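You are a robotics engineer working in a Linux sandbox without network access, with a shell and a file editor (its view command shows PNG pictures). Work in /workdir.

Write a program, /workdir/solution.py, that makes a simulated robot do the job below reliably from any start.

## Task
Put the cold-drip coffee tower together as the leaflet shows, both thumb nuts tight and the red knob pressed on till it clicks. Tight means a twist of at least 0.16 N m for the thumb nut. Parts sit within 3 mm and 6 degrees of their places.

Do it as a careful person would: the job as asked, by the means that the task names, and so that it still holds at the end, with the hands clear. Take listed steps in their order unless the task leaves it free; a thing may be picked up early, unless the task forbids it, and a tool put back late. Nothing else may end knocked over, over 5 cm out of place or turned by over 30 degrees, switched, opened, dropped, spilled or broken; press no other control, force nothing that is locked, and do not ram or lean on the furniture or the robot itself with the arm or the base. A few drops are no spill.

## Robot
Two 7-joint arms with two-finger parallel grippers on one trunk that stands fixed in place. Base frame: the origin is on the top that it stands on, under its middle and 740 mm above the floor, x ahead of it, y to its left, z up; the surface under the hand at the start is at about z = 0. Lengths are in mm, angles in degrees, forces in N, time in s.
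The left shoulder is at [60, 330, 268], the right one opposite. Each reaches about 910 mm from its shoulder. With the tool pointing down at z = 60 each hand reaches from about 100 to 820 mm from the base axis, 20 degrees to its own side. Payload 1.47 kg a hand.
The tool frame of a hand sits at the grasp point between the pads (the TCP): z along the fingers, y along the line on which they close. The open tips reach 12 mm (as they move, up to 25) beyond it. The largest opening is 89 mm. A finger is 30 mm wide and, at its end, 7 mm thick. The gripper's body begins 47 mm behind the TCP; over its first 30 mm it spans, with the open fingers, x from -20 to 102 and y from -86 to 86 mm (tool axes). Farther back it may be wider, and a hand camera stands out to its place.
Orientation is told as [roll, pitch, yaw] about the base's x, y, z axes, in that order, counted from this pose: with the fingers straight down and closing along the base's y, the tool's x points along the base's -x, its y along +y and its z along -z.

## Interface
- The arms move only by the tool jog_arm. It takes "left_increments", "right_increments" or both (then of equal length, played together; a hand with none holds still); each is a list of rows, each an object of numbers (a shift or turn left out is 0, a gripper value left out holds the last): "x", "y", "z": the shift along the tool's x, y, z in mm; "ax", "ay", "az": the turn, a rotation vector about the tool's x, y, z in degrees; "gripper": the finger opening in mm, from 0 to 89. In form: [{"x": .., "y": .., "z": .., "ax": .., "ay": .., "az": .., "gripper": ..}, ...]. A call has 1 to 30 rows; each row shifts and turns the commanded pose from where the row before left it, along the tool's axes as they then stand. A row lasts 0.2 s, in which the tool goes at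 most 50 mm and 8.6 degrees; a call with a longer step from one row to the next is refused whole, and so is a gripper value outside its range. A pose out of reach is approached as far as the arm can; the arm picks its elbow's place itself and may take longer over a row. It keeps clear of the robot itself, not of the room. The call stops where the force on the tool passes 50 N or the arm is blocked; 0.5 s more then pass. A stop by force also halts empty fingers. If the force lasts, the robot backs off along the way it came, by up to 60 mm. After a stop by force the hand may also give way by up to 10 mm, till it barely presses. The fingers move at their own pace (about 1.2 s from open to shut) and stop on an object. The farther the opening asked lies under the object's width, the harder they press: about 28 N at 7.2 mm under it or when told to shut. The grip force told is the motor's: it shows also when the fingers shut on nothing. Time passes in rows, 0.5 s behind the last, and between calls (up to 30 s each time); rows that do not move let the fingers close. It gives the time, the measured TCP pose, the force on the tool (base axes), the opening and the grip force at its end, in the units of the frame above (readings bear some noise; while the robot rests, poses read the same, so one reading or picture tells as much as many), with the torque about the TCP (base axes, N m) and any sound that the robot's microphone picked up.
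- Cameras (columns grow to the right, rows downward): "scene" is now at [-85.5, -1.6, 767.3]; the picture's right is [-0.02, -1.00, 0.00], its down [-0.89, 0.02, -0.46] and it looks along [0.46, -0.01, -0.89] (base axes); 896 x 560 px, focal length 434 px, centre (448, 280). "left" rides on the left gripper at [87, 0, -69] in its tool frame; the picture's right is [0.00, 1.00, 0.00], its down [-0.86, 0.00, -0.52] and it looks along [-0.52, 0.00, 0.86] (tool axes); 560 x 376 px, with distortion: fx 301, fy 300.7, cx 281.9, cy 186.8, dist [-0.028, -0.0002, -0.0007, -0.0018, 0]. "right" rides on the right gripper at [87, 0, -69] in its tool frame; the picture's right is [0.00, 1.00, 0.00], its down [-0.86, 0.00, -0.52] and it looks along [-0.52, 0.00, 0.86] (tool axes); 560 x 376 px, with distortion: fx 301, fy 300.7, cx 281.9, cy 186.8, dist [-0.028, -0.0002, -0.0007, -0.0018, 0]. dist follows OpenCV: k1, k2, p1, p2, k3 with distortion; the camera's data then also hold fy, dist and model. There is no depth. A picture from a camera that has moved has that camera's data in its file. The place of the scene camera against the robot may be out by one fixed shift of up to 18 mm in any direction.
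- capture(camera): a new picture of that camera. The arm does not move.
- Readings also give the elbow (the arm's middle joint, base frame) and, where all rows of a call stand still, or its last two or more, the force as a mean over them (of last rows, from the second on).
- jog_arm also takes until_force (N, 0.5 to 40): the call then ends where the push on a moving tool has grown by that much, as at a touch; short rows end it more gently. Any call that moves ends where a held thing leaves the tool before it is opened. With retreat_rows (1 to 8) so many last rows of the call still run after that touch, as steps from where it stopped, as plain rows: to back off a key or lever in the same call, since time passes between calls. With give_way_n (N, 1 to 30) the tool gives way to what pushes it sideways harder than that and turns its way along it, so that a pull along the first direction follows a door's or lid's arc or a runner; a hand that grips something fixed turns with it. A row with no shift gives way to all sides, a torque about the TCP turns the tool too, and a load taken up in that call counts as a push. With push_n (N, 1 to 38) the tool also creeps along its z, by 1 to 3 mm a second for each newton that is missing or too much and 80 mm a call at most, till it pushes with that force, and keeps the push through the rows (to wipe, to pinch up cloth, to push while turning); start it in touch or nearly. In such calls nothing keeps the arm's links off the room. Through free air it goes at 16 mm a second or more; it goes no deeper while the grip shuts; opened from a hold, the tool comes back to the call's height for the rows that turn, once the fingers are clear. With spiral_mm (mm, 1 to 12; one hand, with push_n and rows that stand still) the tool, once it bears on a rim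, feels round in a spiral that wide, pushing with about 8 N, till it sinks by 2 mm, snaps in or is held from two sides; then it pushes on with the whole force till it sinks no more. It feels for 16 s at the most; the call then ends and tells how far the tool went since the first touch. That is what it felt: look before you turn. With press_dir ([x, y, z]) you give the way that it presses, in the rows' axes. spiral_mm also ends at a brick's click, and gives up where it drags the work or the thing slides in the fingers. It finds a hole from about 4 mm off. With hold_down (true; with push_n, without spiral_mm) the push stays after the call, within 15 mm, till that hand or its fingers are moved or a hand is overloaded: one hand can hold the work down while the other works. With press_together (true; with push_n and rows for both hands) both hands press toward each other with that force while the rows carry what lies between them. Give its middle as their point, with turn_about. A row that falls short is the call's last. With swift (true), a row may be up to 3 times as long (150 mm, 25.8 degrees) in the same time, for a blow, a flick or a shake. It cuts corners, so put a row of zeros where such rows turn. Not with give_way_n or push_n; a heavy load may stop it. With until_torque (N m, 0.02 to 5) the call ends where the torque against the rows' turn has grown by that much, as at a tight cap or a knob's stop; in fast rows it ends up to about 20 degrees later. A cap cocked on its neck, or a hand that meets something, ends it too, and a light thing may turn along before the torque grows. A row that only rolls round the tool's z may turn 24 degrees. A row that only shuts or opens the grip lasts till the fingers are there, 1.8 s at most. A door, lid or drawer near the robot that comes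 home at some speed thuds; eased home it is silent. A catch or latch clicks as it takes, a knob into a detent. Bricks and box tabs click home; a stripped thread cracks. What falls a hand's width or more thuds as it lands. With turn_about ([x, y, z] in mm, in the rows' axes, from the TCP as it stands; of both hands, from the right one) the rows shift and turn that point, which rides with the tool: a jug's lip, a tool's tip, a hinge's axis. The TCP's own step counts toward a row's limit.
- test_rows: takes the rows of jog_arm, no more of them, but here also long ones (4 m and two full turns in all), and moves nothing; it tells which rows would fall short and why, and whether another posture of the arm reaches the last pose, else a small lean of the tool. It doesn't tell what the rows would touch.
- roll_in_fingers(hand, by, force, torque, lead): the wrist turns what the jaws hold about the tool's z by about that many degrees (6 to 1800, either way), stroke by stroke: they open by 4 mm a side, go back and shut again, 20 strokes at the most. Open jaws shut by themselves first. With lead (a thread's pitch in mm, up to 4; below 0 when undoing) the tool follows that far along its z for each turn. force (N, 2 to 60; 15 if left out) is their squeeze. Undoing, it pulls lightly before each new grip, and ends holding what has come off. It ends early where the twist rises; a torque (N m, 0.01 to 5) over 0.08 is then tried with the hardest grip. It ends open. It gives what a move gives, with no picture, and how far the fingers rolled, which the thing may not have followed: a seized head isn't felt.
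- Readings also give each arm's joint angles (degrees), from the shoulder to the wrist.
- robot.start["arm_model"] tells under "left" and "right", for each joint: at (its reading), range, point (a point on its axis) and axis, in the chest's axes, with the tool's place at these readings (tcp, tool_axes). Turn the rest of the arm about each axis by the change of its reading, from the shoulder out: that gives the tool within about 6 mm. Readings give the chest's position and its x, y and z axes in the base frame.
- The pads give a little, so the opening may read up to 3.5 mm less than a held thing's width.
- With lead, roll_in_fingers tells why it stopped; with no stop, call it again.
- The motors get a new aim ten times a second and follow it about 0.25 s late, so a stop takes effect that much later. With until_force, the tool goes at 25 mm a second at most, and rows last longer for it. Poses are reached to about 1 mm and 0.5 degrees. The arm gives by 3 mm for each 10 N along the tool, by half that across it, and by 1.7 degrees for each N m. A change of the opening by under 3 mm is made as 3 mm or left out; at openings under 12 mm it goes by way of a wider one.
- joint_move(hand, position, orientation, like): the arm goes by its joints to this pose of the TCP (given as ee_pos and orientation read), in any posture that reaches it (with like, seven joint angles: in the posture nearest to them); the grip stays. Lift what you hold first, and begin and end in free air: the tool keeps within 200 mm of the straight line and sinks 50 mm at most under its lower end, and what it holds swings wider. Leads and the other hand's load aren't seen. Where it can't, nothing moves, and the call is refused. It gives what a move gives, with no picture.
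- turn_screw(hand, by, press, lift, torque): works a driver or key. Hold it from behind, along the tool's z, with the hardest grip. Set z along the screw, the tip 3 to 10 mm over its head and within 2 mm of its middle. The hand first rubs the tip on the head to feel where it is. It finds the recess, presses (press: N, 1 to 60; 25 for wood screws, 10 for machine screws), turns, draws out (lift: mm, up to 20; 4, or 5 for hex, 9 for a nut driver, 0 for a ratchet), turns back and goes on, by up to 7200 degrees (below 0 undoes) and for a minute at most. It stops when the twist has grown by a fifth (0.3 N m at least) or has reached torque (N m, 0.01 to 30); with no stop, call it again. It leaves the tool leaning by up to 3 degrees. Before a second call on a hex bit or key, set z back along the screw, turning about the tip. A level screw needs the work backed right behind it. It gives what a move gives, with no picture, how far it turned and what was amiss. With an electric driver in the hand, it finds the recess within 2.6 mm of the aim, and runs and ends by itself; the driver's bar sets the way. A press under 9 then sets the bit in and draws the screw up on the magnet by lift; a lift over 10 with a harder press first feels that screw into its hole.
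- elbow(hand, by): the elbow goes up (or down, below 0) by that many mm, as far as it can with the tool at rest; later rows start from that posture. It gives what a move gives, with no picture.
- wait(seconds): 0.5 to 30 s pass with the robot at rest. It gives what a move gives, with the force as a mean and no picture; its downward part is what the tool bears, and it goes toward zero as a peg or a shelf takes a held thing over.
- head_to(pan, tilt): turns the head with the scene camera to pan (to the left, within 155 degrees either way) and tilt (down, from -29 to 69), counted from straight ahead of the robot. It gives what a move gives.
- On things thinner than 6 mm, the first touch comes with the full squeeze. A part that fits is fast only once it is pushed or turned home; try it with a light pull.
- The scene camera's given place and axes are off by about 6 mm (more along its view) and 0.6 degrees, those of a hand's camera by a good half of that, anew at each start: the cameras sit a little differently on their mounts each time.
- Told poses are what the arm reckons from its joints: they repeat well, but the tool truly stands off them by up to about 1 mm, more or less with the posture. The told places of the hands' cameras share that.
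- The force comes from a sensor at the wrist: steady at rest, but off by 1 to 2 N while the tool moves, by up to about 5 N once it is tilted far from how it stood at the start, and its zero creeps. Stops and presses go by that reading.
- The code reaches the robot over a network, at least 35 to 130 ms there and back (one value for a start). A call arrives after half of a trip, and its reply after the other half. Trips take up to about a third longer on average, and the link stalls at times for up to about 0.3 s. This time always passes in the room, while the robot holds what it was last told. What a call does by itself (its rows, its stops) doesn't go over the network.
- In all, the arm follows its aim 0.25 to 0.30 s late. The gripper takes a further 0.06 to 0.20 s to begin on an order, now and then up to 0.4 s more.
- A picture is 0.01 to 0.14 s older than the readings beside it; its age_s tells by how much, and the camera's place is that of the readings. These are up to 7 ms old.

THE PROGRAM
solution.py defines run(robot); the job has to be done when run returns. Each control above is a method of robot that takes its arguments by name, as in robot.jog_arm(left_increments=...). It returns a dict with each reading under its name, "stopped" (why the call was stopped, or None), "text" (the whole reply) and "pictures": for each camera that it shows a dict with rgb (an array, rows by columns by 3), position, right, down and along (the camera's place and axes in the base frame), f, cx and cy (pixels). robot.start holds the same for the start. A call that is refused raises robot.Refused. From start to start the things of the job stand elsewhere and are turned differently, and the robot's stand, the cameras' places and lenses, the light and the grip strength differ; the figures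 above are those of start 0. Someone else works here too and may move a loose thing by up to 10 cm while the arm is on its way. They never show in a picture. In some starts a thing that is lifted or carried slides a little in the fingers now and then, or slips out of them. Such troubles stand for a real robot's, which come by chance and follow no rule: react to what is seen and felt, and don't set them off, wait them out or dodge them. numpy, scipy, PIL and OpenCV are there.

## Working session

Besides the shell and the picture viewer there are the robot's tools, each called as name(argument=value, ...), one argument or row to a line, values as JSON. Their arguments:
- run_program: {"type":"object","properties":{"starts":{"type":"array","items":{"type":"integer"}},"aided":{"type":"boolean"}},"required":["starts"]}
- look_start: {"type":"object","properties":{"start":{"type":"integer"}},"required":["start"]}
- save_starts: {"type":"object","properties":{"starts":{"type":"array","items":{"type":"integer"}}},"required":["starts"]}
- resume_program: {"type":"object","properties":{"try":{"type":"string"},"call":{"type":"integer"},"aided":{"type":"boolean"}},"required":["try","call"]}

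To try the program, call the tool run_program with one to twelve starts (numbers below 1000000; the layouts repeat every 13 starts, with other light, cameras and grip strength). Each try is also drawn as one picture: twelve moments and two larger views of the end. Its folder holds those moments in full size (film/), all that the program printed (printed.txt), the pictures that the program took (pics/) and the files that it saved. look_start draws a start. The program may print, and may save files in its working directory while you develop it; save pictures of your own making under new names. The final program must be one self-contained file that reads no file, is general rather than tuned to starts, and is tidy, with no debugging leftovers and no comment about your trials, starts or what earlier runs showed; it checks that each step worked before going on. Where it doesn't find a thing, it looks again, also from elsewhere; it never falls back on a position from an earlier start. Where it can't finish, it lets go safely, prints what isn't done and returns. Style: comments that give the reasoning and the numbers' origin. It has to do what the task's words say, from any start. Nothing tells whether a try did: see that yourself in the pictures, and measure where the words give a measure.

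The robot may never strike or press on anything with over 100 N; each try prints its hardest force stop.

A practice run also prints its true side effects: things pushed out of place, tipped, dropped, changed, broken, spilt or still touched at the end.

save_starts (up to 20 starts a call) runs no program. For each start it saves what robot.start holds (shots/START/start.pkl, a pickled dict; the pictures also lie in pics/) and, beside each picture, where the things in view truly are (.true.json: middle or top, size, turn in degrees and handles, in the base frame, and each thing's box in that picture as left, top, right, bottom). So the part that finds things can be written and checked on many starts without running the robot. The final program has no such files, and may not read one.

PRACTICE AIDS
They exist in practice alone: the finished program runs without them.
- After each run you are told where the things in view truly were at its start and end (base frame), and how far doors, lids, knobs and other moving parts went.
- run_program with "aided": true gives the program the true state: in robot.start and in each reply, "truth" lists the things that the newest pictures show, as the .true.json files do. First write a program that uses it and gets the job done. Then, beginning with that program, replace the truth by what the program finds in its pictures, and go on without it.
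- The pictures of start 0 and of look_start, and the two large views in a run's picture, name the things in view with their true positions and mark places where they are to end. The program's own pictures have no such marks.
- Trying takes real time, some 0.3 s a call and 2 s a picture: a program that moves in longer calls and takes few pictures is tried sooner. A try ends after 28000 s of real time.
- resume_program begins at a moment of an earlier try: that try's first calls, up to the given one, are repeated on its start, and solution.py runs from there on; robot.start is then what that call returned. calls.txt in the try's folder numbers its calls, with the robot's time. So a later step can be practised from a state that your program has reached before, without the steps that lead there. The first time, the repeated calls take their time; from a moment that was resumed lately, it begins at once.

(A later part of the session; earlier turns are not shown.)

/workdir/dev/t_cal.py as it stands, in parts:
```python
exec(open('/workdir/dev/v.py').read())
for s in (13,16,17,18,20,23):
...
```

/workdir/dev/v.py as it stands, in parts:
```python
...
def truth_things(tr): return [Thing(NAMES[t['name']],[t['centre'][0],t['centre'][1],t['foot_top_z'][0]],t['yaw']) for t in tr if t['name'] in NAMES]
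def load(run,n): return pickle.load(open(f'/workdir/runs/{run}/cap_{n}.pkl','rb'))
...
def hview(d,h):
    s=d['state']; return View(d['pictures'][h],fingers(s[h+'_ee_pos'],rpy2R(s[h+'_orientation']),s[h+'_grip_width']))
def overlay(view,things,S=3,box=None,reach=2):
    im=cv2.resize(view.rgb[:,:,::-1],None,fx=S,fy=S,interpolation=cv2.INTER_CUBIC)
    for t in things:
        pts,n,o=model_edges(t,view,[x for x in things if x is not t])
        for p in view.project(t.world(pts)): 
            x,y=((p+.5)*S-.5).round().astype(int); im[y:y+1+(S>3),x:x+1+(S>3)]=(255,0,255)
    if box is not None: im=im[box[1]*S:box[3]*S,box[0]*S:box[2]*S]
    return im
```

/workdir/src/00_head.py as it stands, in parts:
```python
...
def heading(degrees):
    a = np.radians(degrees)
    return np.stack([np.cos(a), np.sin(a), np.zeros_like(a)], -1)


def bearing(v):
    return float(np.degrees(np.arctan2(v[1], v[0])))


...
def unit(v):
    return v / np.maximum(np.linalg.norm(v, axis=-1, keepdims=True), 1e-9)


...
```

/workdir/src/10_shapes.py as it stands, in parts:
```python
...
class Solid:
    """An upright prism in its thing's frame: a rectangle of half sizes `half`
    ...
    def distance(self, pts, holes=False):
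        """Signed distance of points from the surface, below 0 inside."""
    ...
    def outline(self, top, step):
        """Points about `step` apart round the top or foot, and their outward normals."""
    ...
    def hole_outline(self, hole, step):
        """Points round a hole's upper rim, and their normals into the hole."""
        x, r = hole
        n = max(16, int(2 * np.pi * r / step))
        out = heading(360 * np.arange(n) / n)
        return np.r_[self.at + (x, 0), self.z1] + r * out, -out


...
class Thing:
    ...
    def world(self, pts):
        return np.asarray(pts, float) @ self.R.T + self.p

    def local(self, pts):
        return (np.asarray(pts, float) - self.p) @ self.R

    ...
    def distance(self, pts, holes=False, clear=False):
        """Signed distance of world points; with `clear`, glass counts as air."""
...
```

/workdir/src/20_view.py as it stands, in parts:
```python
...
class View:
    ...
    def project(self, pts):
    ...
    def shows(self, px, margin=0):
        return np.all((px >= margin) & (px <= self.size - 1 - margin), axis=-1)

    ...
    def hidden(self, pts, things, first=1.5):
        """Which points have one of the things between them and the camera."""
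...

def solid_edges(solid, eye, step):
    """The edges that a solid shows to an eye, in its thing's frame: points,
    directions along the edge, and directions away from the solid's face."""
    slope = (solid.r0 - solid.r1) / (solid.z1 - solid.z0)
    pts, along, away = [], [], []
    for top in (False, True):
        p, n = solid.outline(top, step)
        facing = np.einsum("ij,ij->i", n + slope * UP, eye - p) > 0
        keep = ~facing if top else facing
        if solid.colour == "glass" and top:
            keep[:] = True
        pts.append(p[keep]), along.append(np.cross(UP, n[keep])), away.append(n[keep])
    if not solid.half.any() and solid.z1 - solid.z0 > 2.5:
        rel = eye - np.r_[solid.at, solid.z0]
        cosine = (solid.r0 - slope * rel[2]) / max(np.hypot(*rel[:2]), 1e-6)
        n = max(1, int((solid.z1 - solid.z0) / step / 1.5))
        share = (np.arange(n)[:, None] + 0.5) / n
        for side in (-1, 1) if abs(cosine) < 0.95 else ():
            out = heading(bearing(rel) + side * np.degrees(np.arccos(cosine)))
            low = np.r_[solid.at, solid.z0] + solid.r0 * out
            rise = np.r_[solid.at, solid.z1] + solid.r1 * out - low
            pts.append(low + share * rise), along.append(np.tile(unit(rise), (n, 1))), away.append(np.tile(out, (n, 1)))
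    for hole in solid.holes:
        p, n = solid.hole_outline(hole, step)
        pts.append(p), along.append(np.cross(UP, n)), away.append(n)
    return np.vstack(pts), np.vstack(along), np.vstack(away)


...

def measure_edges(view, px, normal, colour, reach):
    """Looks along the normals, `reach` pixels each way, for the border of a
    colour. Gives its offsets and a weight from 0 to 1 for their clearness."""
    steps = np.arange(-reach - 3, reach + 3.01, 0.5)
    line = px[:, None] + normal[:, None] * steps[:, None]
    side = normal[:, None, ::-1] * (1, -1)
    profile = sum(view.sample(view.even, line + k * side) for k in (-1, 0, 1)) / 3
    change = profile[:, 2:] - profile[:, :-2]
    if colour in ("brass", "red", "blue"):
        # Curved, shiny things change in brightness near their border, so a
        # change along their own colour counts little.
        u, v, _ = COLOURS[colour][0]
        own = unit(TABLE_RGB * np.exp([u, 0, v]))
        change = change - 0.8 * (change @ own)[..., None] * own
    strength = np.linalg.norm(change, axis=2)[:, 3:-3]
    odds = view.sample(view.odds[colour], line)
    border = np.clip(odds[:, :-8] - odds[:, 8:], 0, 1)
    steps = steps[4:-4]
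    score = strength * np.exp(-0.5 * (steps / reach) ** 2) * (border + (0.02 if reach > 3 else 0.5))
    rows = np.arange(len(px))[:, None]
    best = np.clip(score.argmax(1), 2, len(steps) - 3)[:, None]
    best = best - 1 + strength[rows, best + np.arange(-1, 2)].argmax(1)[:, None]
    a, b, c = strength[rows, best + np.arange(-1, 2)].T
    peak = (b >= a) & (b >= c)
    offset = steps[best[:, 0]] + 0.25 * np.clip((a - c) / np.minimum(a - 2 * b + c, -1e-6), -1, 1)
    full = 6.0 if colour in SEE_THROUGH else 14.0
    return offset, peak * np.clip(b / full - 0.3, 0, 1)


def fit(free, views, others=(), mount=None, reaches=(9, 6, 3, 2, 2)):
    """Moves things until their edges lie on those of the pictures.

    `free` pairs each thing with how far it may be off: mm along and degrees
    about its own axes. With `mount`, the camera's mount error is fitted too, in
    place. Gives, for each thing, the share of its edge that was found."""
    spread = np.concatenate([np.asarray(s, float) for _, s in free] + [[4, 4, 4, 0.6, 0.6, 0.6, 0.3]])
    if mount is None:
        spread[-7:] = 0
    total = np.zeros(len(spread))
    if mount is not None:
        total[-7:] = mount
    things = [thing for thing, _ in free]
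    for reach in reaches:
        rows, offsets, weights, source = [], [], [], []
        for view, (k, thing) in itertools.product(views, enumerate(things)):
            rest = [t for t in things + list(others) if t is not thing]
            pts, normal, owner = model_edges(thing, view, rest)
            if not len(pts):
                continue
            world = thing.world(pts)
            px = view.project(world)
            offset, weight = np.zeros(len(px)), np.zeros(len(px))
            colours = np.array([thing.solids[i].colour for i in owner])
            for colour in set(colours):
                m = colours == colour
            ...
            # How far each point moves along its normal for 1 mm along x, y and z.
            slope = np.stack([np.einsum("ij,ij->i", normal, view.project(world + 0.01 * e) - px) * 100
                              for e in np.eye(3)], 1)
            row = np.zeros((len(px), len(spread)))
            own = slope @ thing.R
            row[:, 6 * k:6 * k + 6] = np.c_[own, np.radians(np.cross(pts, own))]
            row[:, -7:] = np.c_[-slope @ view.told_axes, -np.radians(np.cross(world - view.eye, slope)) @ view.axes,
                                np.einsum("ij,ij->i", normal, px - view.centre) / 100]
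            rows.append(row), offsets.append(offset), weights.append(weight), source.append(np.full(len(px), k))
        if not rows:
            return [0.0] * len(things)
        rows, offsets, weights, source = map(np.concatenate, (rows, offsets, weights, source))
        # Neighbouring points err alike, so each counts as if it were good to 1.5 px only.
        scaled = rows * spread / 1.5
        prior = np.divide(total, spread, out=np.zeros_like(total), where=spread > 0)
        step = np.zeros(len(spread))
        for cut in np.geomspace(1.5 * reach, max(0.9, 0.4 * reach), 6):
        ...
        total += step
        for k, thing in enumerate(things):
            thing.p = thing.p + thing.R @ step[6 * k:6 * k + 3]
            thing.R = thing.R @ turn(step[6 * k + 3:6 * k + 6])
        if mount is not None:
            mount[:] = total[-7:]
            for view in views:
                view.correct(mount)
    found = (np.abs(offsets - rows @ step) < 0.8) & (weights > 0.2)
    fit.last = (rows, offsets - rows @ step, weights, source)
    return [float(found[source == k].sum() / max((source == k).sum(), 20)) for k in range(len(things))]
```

View /workdir/tmp/a.png

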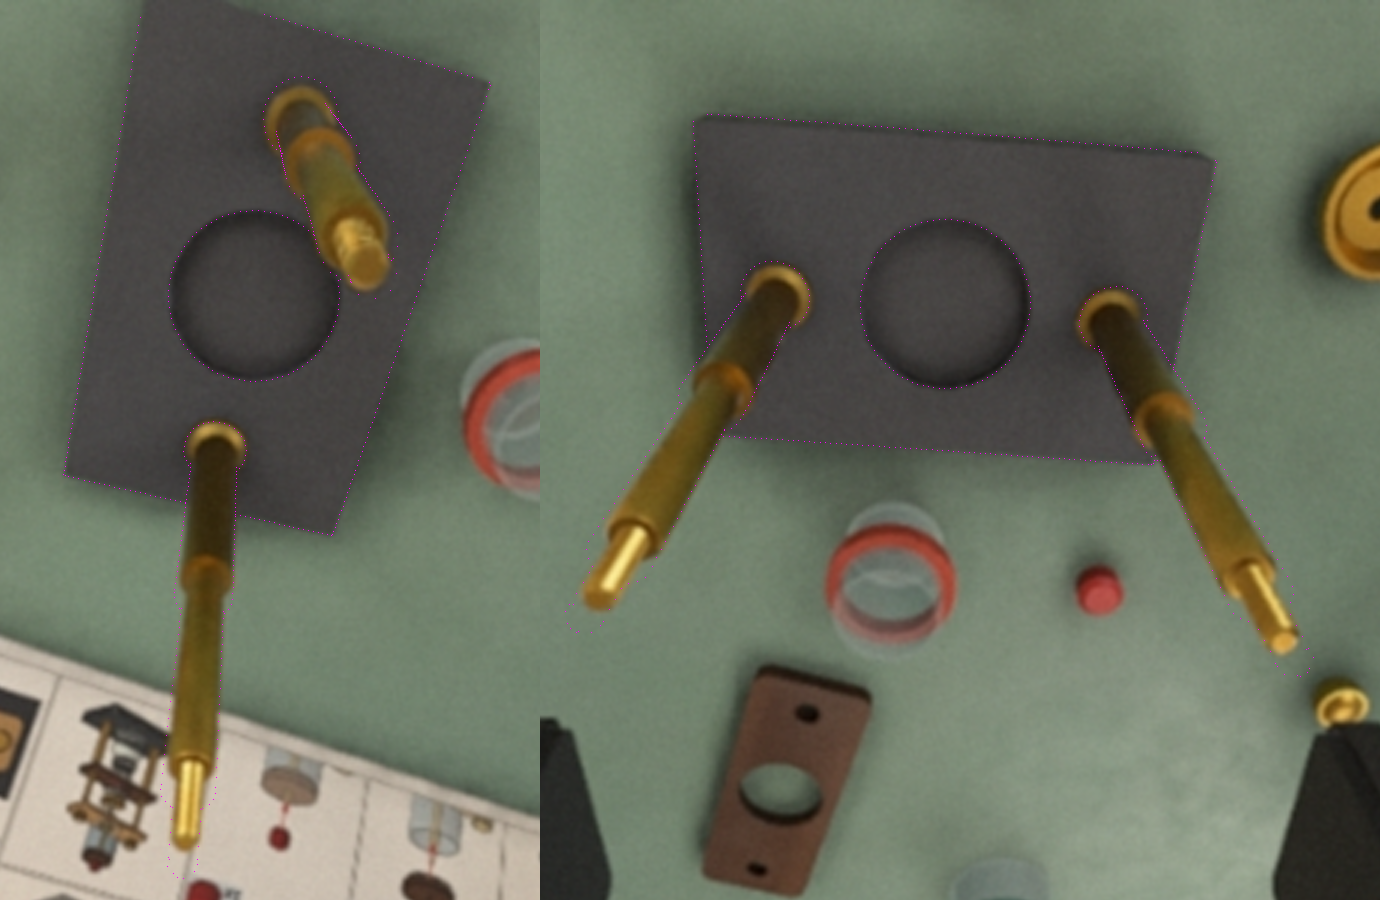

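```bash
cd /workdir; python3 - <<'E'
import re
s=open('src/20_view.py').read()
old=s[s.index('def solid_edges'):s.index('def measure_edges')]
new='''def solid_edges(solid, eye, focal):
    """The edges that a solid shows to an eye, in its thing's frame. Each edge is
    its points, their directions along it, and those away from the solid's face."""
    step = 2 * np.linalg.norm(eye - np.r_[solid.at, solid.z1]) / focal
    slope = (solid.r0 - solid.r1) / (solid.z1 - solid.z0)
    for top in (False, True):
        p, n = solid.outline(top, step)
        facing = np.einsum("ij,ij->i", n + slope * UP, eye - p) > 0
        keep = (~facing | (solid.colour == "glass")) if top else facing
        yield p[keep], np.cross(UP, n[keep]), n[keep]
    if not solid.half.any() and solid.z1 - solid.z0 > 2.5:
        rel = eye - np.r_[solid.at, solid.z0]
        cosine = (solid.r0 - slope * rel[2]) / max(np.hypot(*rel[:2]), 1e-6)
        n = max(1, int((solid.z1 - solid.z0) / step / 2))
        share = (np.arange(n)[:, None] + 0.5) / n
        for side in (-1, 1) if abs(cosine) < 0.95 else ():
            out = heading(bearing(rel) + side * np.degrees(np.arccos(cosine)))
            low = np.r_[solid.at, solid.z0] + solid.r0 * out
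            rise = np.r_[solid.at, solid.z1] + solid.r1 * out - low
            yield low + share * rise, np.tile(unit(rise), (n, 1)), np.tile(out, (n, 1))
    for hole in solid.holes:
        p, n = solid.hole_outline(hole, step)
        yield p, np.cross(UP, n), n


def model_edges(thing, view, others):
    """A thing's visible edge points in its own frame, with their normals in the
    picture (pointing off the thing), their solids' numbers and their weights."""
    eye = thing.local(view.eye)
    # The points of one edge err alike, so those of a long edge count less each.
    edges = [(p, along, away, np.full((len(p), 2), (i, min(1, (12 / len(p)) ** 0.5))))
             for i, s in enumerate(thing.solids) for p, along, away in solid_edges(s, eye, view.focal[0]) if len(p)]
    pts, along, away, tags = (np.vstack(column) for column in zip(*edges))
    owner = tags[:, 0].astype(int)
    px = view.project(thing.world(pts))
    normal = unit(view.project(thing.world(pts + 0.1 * along)) - px)[:, ::-1] * (1, -1)
    outward = np.einsum("ij,ij->i", normal, view.project(thing.world(pts + 0.1 * away)) - px)
    normal *= np.sign(outward)[:, None]
    keep = view.shows(px, 4)
    # Behind a point a little off the edge must not lie the same material, or
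    # there is no contrast to go by; and the point must see the camera.
    beside = pts + 0.6 * away
    behind = beside[:, None] + unit(beside - eye)[:, None] * np.r_[0, 2, 4, 7, 10, 14:130:6][:, None]
    colours = np.array([s.colour for s in thing.solids])[owner]
    for i, solid in enumerate(thing.solids):
        same = keep & (colours == solid.colour) & (owner != i)
        if solid.colour not in SEE_THROUGH and same.any():
            keep[same] = (solid.distance(behind[same], holes=True) > 0).all(1)
    keep[keep] = ~view.hidden(thing.world(pts[keep] + 0.3 * away[keep]), others + [thing])
    model_edges.away = away[keep]
    return pts[keep], normal[keep], owner[keep], tags[keep, 1]


'''
s=s.replace(old,new)
s=s.replace('pts, normal, owner = model_edges(thing, view, rest)','pts, normal, owner, worth = model_edges(thing, view, rest)')
s=s.replace("rows.append(row), offsets.append(offset), weights.append(weight), source.append(np.full(len(px), k))","rows.append(row), offsets.append(offset), weights.append(weight * worth), source.append(np.full(len(px), k))\n            LAST.append((view, thing, pts, owner, model_edges.away, own, colours))")
s=s.replace("        rows, offsets, weights, source = [], [], [], []\n","        rows, offsets, weights, source = [], [], [], []\n        LAST.clear()\n")
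s=s.replace("def fit(free","LAST = []\n\n\ndef fit(free").replace("(weights > 0.2)","(weights > 0.05)").replace("fit.last = (rows, offsets - rows @ step, weights, source)","fit.last = (rows, offsets - rows @ step, weights, source, spread, total)")
open('src/20_view.py','w').write(s)
s=open('dev/v.py').read().replace('pts,n,o=model_edges','pts,n,o,_=model_edges')
s+='''
def shape_rows(builders,theta):
    """d(edge offset)/d(theta) for the last fit; builders: kind -> f(theta dict) -> solids"""
    out=[]
    for view,thing,pts,owner,away,own,colours in LAST:
        J=np.zeros((len(pts),len(theta)))
        f=builders.get(thing.kind)
        for j,name in enumerate(theta):
            if name.startswith('bias_'): J[:,j]=colours==name[5:]; continue
            if f is None: continue
            A=f(theta,thing); B=f({**theta,name:theta[name]+1},thing); D=np.zeros_like(pts)
            for i,(a,b) in enumerate(zip(A,B)):
                m=owner==i
                if not m.any(): continue
                p=pts[m]; n=away[m]; sh=np.clip((p[:,2]-a.z0)/(a.z1-a.z0),0,1)
                d=n*((b.r0-a.r0)*(1-sh)+(b.r1-a.r1)*sh+np.abs(n[:,:2])@(b.half-a.half))[:,None]
                for (x,r),(x2,r2) in zip(a.holes,b.holes):
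                    hm=np.abs(np.linalg.norm(p[:,:2]+n[:,:2]*r-a.at-(x,0),axis=1))<.05
                    d[hm]=-n[hm]*(r2-r)+(x2-x,0,0)
                d[:,2]+=(b.z0-a.z0)*(1-sh)+(b.z1-a.z1)*sh; d[:,:2]+=b.at-a.at
                D[m]=d
            J[:,j]=np.einsum('ij,ij->i',own,D)
        out.append(J)
    return np.vstack(out)
def schur(J,cut=1.5):
    rows,e,w,_,spread,total=fit.last
    w=w*np.clip(1-(e/cut)**2,0,1)**2; A=rows*spread/1.5; J=J/1.5; e=e/1.5
    pr=np.divide(total,spread,out=np.zeros_like(total),where=spread>0)
    H=np.linalg.inv(A.T@(A*w[:,None])+np.eye(len(spread))); C=J.T@(A*w[:,None])
    return J.T@(J*w[:,None])-C@H@C.T, J.T@(w*e)-C@H@(A.T@(w*e)-pr)
'''
open('dev/v.py','w').write(s)
E
cat > dev/t_dims.py <<'E'
exec(open('/workdir/dev/v.py').read())
th=dict(h=18,hx=84,hy=54,rec=30,px=60,cr=12,ch=2,r1=8.5,z1=118,r2=6,z2=195,r3=3,z3=217)
sig=dict(hx=.3,hy=.3,z3=.3)
def base(t,_=None):
    S=[Solid('black',0,t['h'],1,half=(t['hx'],t['hy']),holes=[(0,t['rec'])])]
    for x in (-t['px'],t['px']):
        S+=[Solid('brass',t['h'],t['h']+t['ch'],t['cr'],at=(x,0)),Solid('brass',t['h']+t['ch'],t['z1'],t['r1'],at=(x,0)),Solid('brass',t['z1'],t['z2'],t['r2'],at=(x,0)),Solid('brass',t['z2'],t['z3'],t['r3'],at=(x,0))]
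    return S
t0=dict(th); data=[]
for s in (13,16,17,18,20,23):
  for h in ('left','right'):
    ds=[load(f'008_start{s}',f'{h}_{i}') for i in range(6)]
    data.append((s,h,[hview(d,h) for d in ds],[t for t in truth_things(ds[1]['truth']) if t.kind=='base'][0],np.zeros(7)))
for it in range(5):
    H=np.diag([1/sig.get(k,3)**2 for k in th]); g=-H@np.array([th[k]-t0[k] for k in th])
    for s,h,vs,b,m in data:
        b.solids=base(th)
        q=fit([(b,[10,10,.5,.2,.2,3])],vs,mount=m,reaches=(16,14,12,8) if it==0 else (12,7) if it<3 else (4,2.5))
        a,c=schur(shape_rows({'base':base},th),cut=[10,6,4,2,1.5][it]); H+=a; g+=c
        r,e,w=fit.last[:3]; k=(w>.05)&(abs(e)<1.5)
        if it==4: print(s,h,'q %.2f rms %.3f'%(q[0],e[k].std()),m,b.p)
    d=np.linalg.solve(H,g)
    for k,x in zip(th,d): th[k]+=x
    print({k:round(float(v),2) for k,v in th.items()})
s,h,vs,b,m=data[0]
cv2.imwrite('tmp/a.png',np.hstack([overlay(vs[1],[b],4,(240,15,340,295)),overlay(vs[2],[b],4,(150,0,420,280))]))
E
python3 dev/t_dims.py
```

```text
{'h': 22.26, 'hx': 84.35, 'hy': 54.13, 'rec': 30.06, 'px': 58.2, 'cr': 10.81, 'ch': 1.15, 'r1': 7.76, 'z1': 118.23, 'r2': 5.33, 'z2': 195.56, 'r3': 2.88, 'z3': 216.18}
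{'h': 22.45, 'hx': 84.24, 'hy': 54.08, 'rec': 30.09, 'px': 58.08, 'cr': 10.82, 'ch': 0.92, 'r1': 7.74, 'z1': 118.25, 'r2': 5.33, 'z2': 195.68, 'r3': 2.97, 'z3': 216.32}
{'h': 22.36, 'hx': 84.22, 'hy': 54.07, 'rec': 30.1, 'px': 58.05, 'cr': 10.91, 'ch': 0.8, 'r1': 7.7, 'z1': 118.41, 'r2': 5.33, 'z2': 195.6, 'r3': 2.95, 'z3': 216.39}
{'h': 22.13, 'hx': 84.22, 'hy': 54.09, 'rec': 30.11, 'px': 58.04, 'cr': 11.03, 'ch': 1.28, 'r1': 7.7, 'z1': 118.71, 'r2': 5.34, 'z2': 195.54, 'r3': 2.91, 'z3': 216.46}
13 left q 0.80 rms 0.435 [-0.72  1.85 -1.64  0.14 -0.08 -0.5   0.04] [347.89  20.93  -0.26]
13 right q 0.83 rms 0.468 [0.36 0.69 4.03 0.1  0.04 0.01 0.04] [349.75  19.55   0.14]
16 left q 0.84 rms 0.411 [-4.06  0.21 -3.7   0.15  0.23 -0.32  0.03] [499.65  70.6   -0.36]
16 right q 0.85 rms 0.427 [ 1.11 -3.64  7.08  0.32  0.    0.18  0.04] [500.54  69.68   0.46]
17 left q 0.79 rms 0.467 [-0.68 -1.19 -0.65 -0.17  0.54  0.27  0.04] [220.9   86.36  -0.13]
17 right q 0.81 rms 0.462 [-0.23  5.59  3.21 -0.03  0.27  0.57  0.14] [219.47  86.71  -0.12]
18 left q 0.81 rms 0.393 [-1.99 -2.65 -1.25  0.08 -0.24  0.48  0.16] [337.76 188.63  -0.11]
18 right q 0.87 rms 0.426 [ 0.63  1.51 -0.88  0.22 -0.08  0.42  0.04] [339.89 187.84  -0.24]
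20 left q 0.82 rms 0.456 [2.35 0.08 4.83 0.02 0.08 0.63 0.12] [324.22  48.45   0.09]
20 right q 0.85 rms 0.409 [-1.8  -0.55 -3.07 -0.08 -0.25 -0.16 -0.01] [326.48  50.61  -0.28]
23 left q 0.88 rms 0.403 [1.42 1.9  2.23 0.1  0.32 0.02 0.12] [320.84  92.86   0.19]
23 right q 0.88 rms 0.407 [-0.9   1.96  1.84  0.33  0.18 -0.04  0.12] [320.83  93.65  -0.06]
{'h': 22.02, 'hx': 84.24, 'hy': 54.1, 'rec': 30.12, 'px': 58.03, 'cr': 11.17, 'ch': 1.46, 'r1': 7.71, 'z1': 118.94, 'r2': 5.35, 'z2': 195.53, 'r3': 2.9, 'z3': 216.5}
```

View /workdir/tmp/a.png

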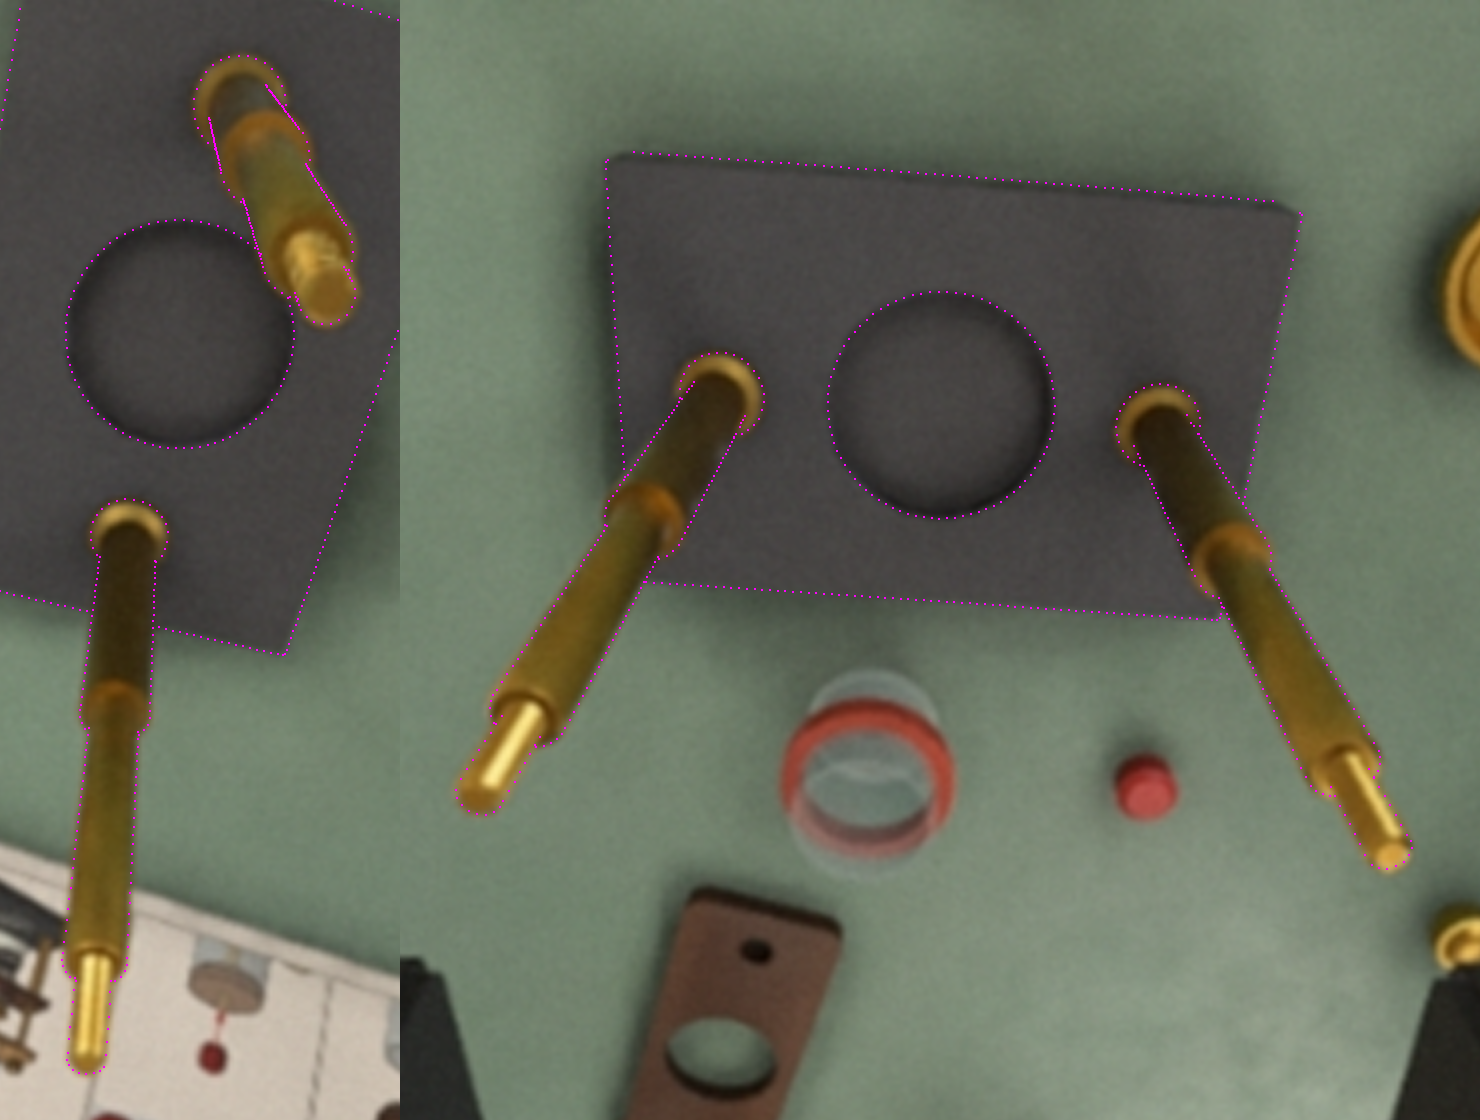

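```bash
cd /workdir; ls -la . src dev; wc -l src/* dev/*.py
```

```text
.:
total 48
drwxr-xr-x  9 agent agent 4096 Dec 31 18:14 .
drwxr-xr-x 22 root  root  4096 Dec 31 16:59 ..
drwxr-xr-x  2 agent agent 4096 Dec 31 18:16 dev
drwxr-xr-x  2 agent agent 4096 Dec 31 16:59 pics
drwxr-xr-x 14 agent agent 4096 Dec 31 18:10 runs
drwxr-xr-x 23 agent agent 4096 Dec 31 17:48 shots
-rw-r--r--  1 agent agent 6506 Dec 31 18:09 solution.py
drwxr-xr-x  2 agent agent 4096 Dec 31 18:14 src
drwxr-xr-x  3 agent agent 4096 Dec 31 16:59 start0
drwxr-xr-x  2 agent agent 4096 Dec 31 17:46 tmp

dev:
total 36
drwxr-xr-x 2 agent agent 4096 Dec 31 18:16 .
drwxr-xr-x 9 agent agent 4096 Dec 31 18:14 ..
-rw-r--r-- 1 agent agent 4958 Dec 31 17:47 base.py
-rw-r--r-- 1 agent agent 1530 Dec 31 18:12 colstat.py
-rw-r--r-- 1 agent agent 1024 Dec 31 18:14 t_cal.py
-rw-r--r-- 1 agent agent 1511 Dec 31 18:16 t_dims.py
-rw-r--r-- 1 agent agent 2958 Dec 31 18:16 v.py
-rw-r--r-- 1 agent agent 1512 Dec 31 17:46 viz.py

src:
total 36
drwxr-xr-x 2 agent agent  4096 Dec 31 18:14 .
drwxr-xr-x 9 agent agent  4096 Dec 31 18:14 ..
-rw-r--r-- 1 agent agent  1025 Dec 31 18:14 00_head.py
-rw-r--r-- 1 agent agent  7087 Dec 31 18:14 10_shapes.py
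-rw-r--r-- 1 agent agent 13224 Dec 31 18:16 20_view.py
   46 src/00_head.py
  139 src/10_shapes.py
  246 src/20_view.py
   89 dev/base.py
   25 dev/colstat.py
   16 dev/t_cal.py
   26 dev/t_dims.py
   47 dev/v.py
   26 dev/viz.py
  660 total
```

```bash
cd /workdir; cat src/00_head.py src/10_shapes.py
```

```text
"""Assembles the cold-drip coffee tower."""

import itertools

import cv2
import numpy as np
from scipy.spatial.transform import Rotation

UP = np.array([0.0, 0.0, 1.0])
DOWN = np.diag([-1.0, 1.0, -1.0])  # the tool's axes at roll = pitch = yaw = 0
SEE_THROUGH = ("glass", "blue")


def heading(degrees):
    a = np.radians(degrees)
    return np.stack([np.cos(a), np.sin(a), np.zeros_like(a)], -1)


def bearing(v):
    return float(np.degrees(np.arctan2(v[1], v[0])))


def wrap(degrees, period=360):
    return (degrees + period / 2) % period - period / 2


def turn(vector):
    """The rotation matrix of a rotation vector in degrees."""
    return cv2.Rodrigues(np.radians(np.asarray(vector, float)))[0]


def turn_z(degrees):
    return turn(UP * degrees)


def turn_vector(R):
    return Rotation.from_matrix(R).as_rotvec(degrees=True)


def unit(v):
    return v / np.maximum(np.linalg.norm(v, axis=-1, keepdims=True), 1e-9)


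def flat(v):
    """A vector's level part."""
    return np.asarray(v, float) * (1, 1, 0)


# ---------------------------------------------------------------- shapes

class Solid:
    """An upright prism in its thing's frame: a rectangle of half sizes `half`
    grown by the radius r (r_top at the top), so a cylinder if half is zero.
    `holes` are (x, radius) pairs on its long axis."""

    def __init__(self, colour, z0, z1, r, r_top=None, half=(0, 0), at=(0, 0), holes=()):
        self.colour, self.z0, self.z1, self.holes = colour, z0, z1, holes
        self.r0, self.r1 = r, r if r_top is None else r_top
        self.half, self.at = np.array(half, float), np.array(at, float)

    def distance(self, pts, holes=False):
        """Signed distance of points from the surface, below 0 inside."""
        xy = pts[..., :2] - self.at
        z = pts[..., 2]
        q = np.abs(xy) - self.half
        side = np.linalg.norm(np.maximum(q, 0), axis=-1) + np.minimum(q.max(-1), 0)
        side = side - np.interp(z, (self.z0, self.z1), (self.r0, self.r1))
        for x, r in self.holes if holes else ():
            side = np.maximum(side, r - np.hypot(xy[..., 0] - x, xy[..., 1]))
        lid = np.maximum(self.z0 - z, z - self.z1)
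        outside = np.hypot(np.maximum(side, 0), np.maximum(lid, 0))
        return outside + np.minimum(np.maximum(side, lid), 0)

    def outline(self, top, step):
        """Points about `step` apart round the top or foot, and their outward normals."""
        r, z = (self.r1, self.z1) if top else (self.r0, self.z0)
        n = max(2, int(r * np.pi / 2 / step + 0.5))
        signs = np.array([(1, 1), (-1, 1), (-1, -1), (1, -1), (1, 1)]) * self.half
        pts, normals = [], []
        for k in range(4):
            arc = heading(90 * (k + (np.arange(n) + 0.5) / n))
            m = int(np.linalg.norm(signs[k + 1] - signs[k]) / step)
            along = (np.arange(m)[:, None] + 0.5) / max(m, 1)
            flat = np.tile(heading(90 * (k + 1)), (m, 1))
            core = np.vstack([np.tile(signs[k], (n, 1)), signs[k] + along * (signs[k + 1] - signs[k])])
            normals.append(np.vstack([arc, flat]))
            pts.append(np.c_[core + self.at, np.full(n + m, z)] + r * normals[-1])
        return np.vstack(pts), np.vstack(normals)

    def hole_outline(self, hole, step):
        """Points round a hole's upper rim, and their normals into the hole."""
        x, r = hole
        n = max(16, int(2 * np.pi * r / step))
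        out = heading(360 * np.arange(n) / n)
        return np.r_[self.at + (x, 0), self.z1] + r * out, -out


def post(x):
    return [Solid("brass", 18, 21, 12, 10, at=(x, 0)), Solid("brass", 21, 118, 8.5, at=(x, 0)),
            Solid("brass", 118, 195, 6, at=(x, 0)), Solid("brass", 195, 215, 3, at=(x, 0)),
            Solid("brass", 215, 217, 3, 1.6, at=(x, 0))]


def board(colour, holes):
    return [Solid(colour, 0, 10, 8, half=(67, 21), holes=holes)]


# The kit's sizes, measured in close views from the hand cameras. Every thing's
# frame has its origin under the middle of its foot, x along its length.
POST_X = 60.0
SHAPES = {
    "base": [Solid("black", 0, 18, 1, half=(84, 54), holes=[(0, 30)])] + post(-POST_X) + post(POST_X),
    "carafe": [Solid("glass", 0, 28, 28), Solid("glass", 28, 34, 29), Solid("glass", 34, 41, 28),
               Solid("glass", 41, 51, 28, 22), Solid("glass", 51, 62, 22, holes=[(0, 19.5)])],
    "funnel": [Solid("black", 0, 7, 18.5), Solid("black", 7, 17, 24)],
    "walnut": board("brown", [(-POST_X, 6.6), (0, 22), (POST_X, 6.6)]),
    "cylinder": [Solid("glass", 0, 30, 21), Solid("red", 30, 40, 26, holes=[(0, 21)]),
                 Solid("glass", 40, 58, 21, holes=[(0, 18.5)])],
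    "filter": [Solid("white", 0, 2, 17), Solid("white", 2, 72, 3)],
    "dish": [Solid("brass", 0, 6, 17), Solid("brass", 6, 15, 23)],
    "beech": board("beech", [(-POST_X, 3.7), (0, 14.5), (POST_X, 3.7)]),
    "nut": [Solid("brass", 0, 5, 7), Solid("brass", 5, 15, 12), Solid("brass", 15, 18, 11.5, 8)],
    "tank": [Solid("blue", 0, 20, 14), Solid("blue", 20, 78, 28)],
    "valve": [Solid("brass", 0, 8, 3), Solid("brass", 8, 30, 7), Solid("brass", 30, 34, 12),
              Solid("brass", 34, 98, 4), Solid("brass", 98, 108, 2.5)],
    "lid": [Solid("brown", 0, 7, 24), Solid("brown", 7, 15, 28, holes=[(0, 4.6)])],
    "knob": [Solid("red", 0, 3, 8, 10), Solid("red", 3, 13, 10), Solid("red", 13, 16, 10, 8)],
    "holder": [Solid("beech", 0, 32, 2, half=(60, 28), holes=[(-25, 15)])],
    # The leaflet leans back on a prop; steps of a staircase stand for its slope.
    "leaflet": [Solid("white", 265 * k / 12, 265 * (k + 1) / 12, 0, half=(210, 96 - 15 * k / 2),
                      at=(0, 15 * k / 2)) for k in range(12)],
    # The robot's own camera mast: pedestal, plate and the pole that leans back.
    "mast": [Solid("black", 0, 50, 51), Solid("black", 50, 84, 38),
             Solid("black", 84, 101, 4, half=(85, 21), at=(-22, 0))]
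            + [Solid("black", z, z + 100, 16, half=(16, 0), at=(16 - 0.13 * z, 0)) for z in range(101, 601, 100)],
}


class Thing:
    """A shape at a place: position `p` of its foot and rotation `R`."""

    def __init__(self, kind, p, yaw=0.0, R=None, solids=None):
        self.kind, self.p = kind, np.array(p, float)
        self.R = turn_z(yaw) if R is None else R
        self.solids = solids or SHAPES[kind]
        self.height = max(s.z1 for s in self.solids)
        self.radius = max(np.linalg.norm(np.abs(s.at) + s.half) + max(s.r0, s.r1) for s in self.solids)

    @property
    def yaw(self):
        return bearing(self.R[:, 0])

    def world(self, pts):
        return np.asarray(pts, float) @ self.R.T + self.p

    def local(self, pts):
        return (np.asarray(pts, float) - self.p) @ self.R

    def moved(self, p, R=None):
        return Thing(self.kind, p, R=self.R if R is None else R, solids=self.solids)

    def distance(self, pts, holes=False, clear=False):
        """Signed distance of world points; with `clear`, glass counts as air."""
        local = self.local(pts)
        rough = np.maximum(np.hypot(local[..., 0], local[..., 1]) - self.radius, local[..., 2] - self.height)
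        near = rough < 40
        found = [s.distance(local[near], holes) for s in self.solids if not (clear and s.colour in SEE_THROUGH)]
        rough[near] = np.min(found, axis=0) if found else 40
        return rough


def tip_reach(opening):
    """How far the fingertips stand beyond the TCP (found by touching the table)."""
    return float(np.interp(opening, (0, 15, 30, 45, 60, 75, 89), (24.4, 25.3, 25.0, 23.8, 21.1, 17.5, 12.6)))


def fingers(p, R, opening):
    """The two fingers of a hand at that pose, as a thing that hides others."""
    tip = tip_reach(opening)
    solids = []
    for side in (-1, 1):
        solids += [Solid("black", tip - 12, tip, 0.5, half=(15.5, 3.5), at=(0, side * (opening / 2 + 3.5))),
                   Solid("black", tip - 42, tip - 10, 0.5, half=(15.5, 7.5), at=(0, side * (opening / 2 + 7.5))),
                   Solid("black", -70, tip - 38, 0.5, half=(15.5, 18), at=(0, side * (opening / 2 + 20)))]
    return Thing("fingers", p, R=R, solids=solids)
```

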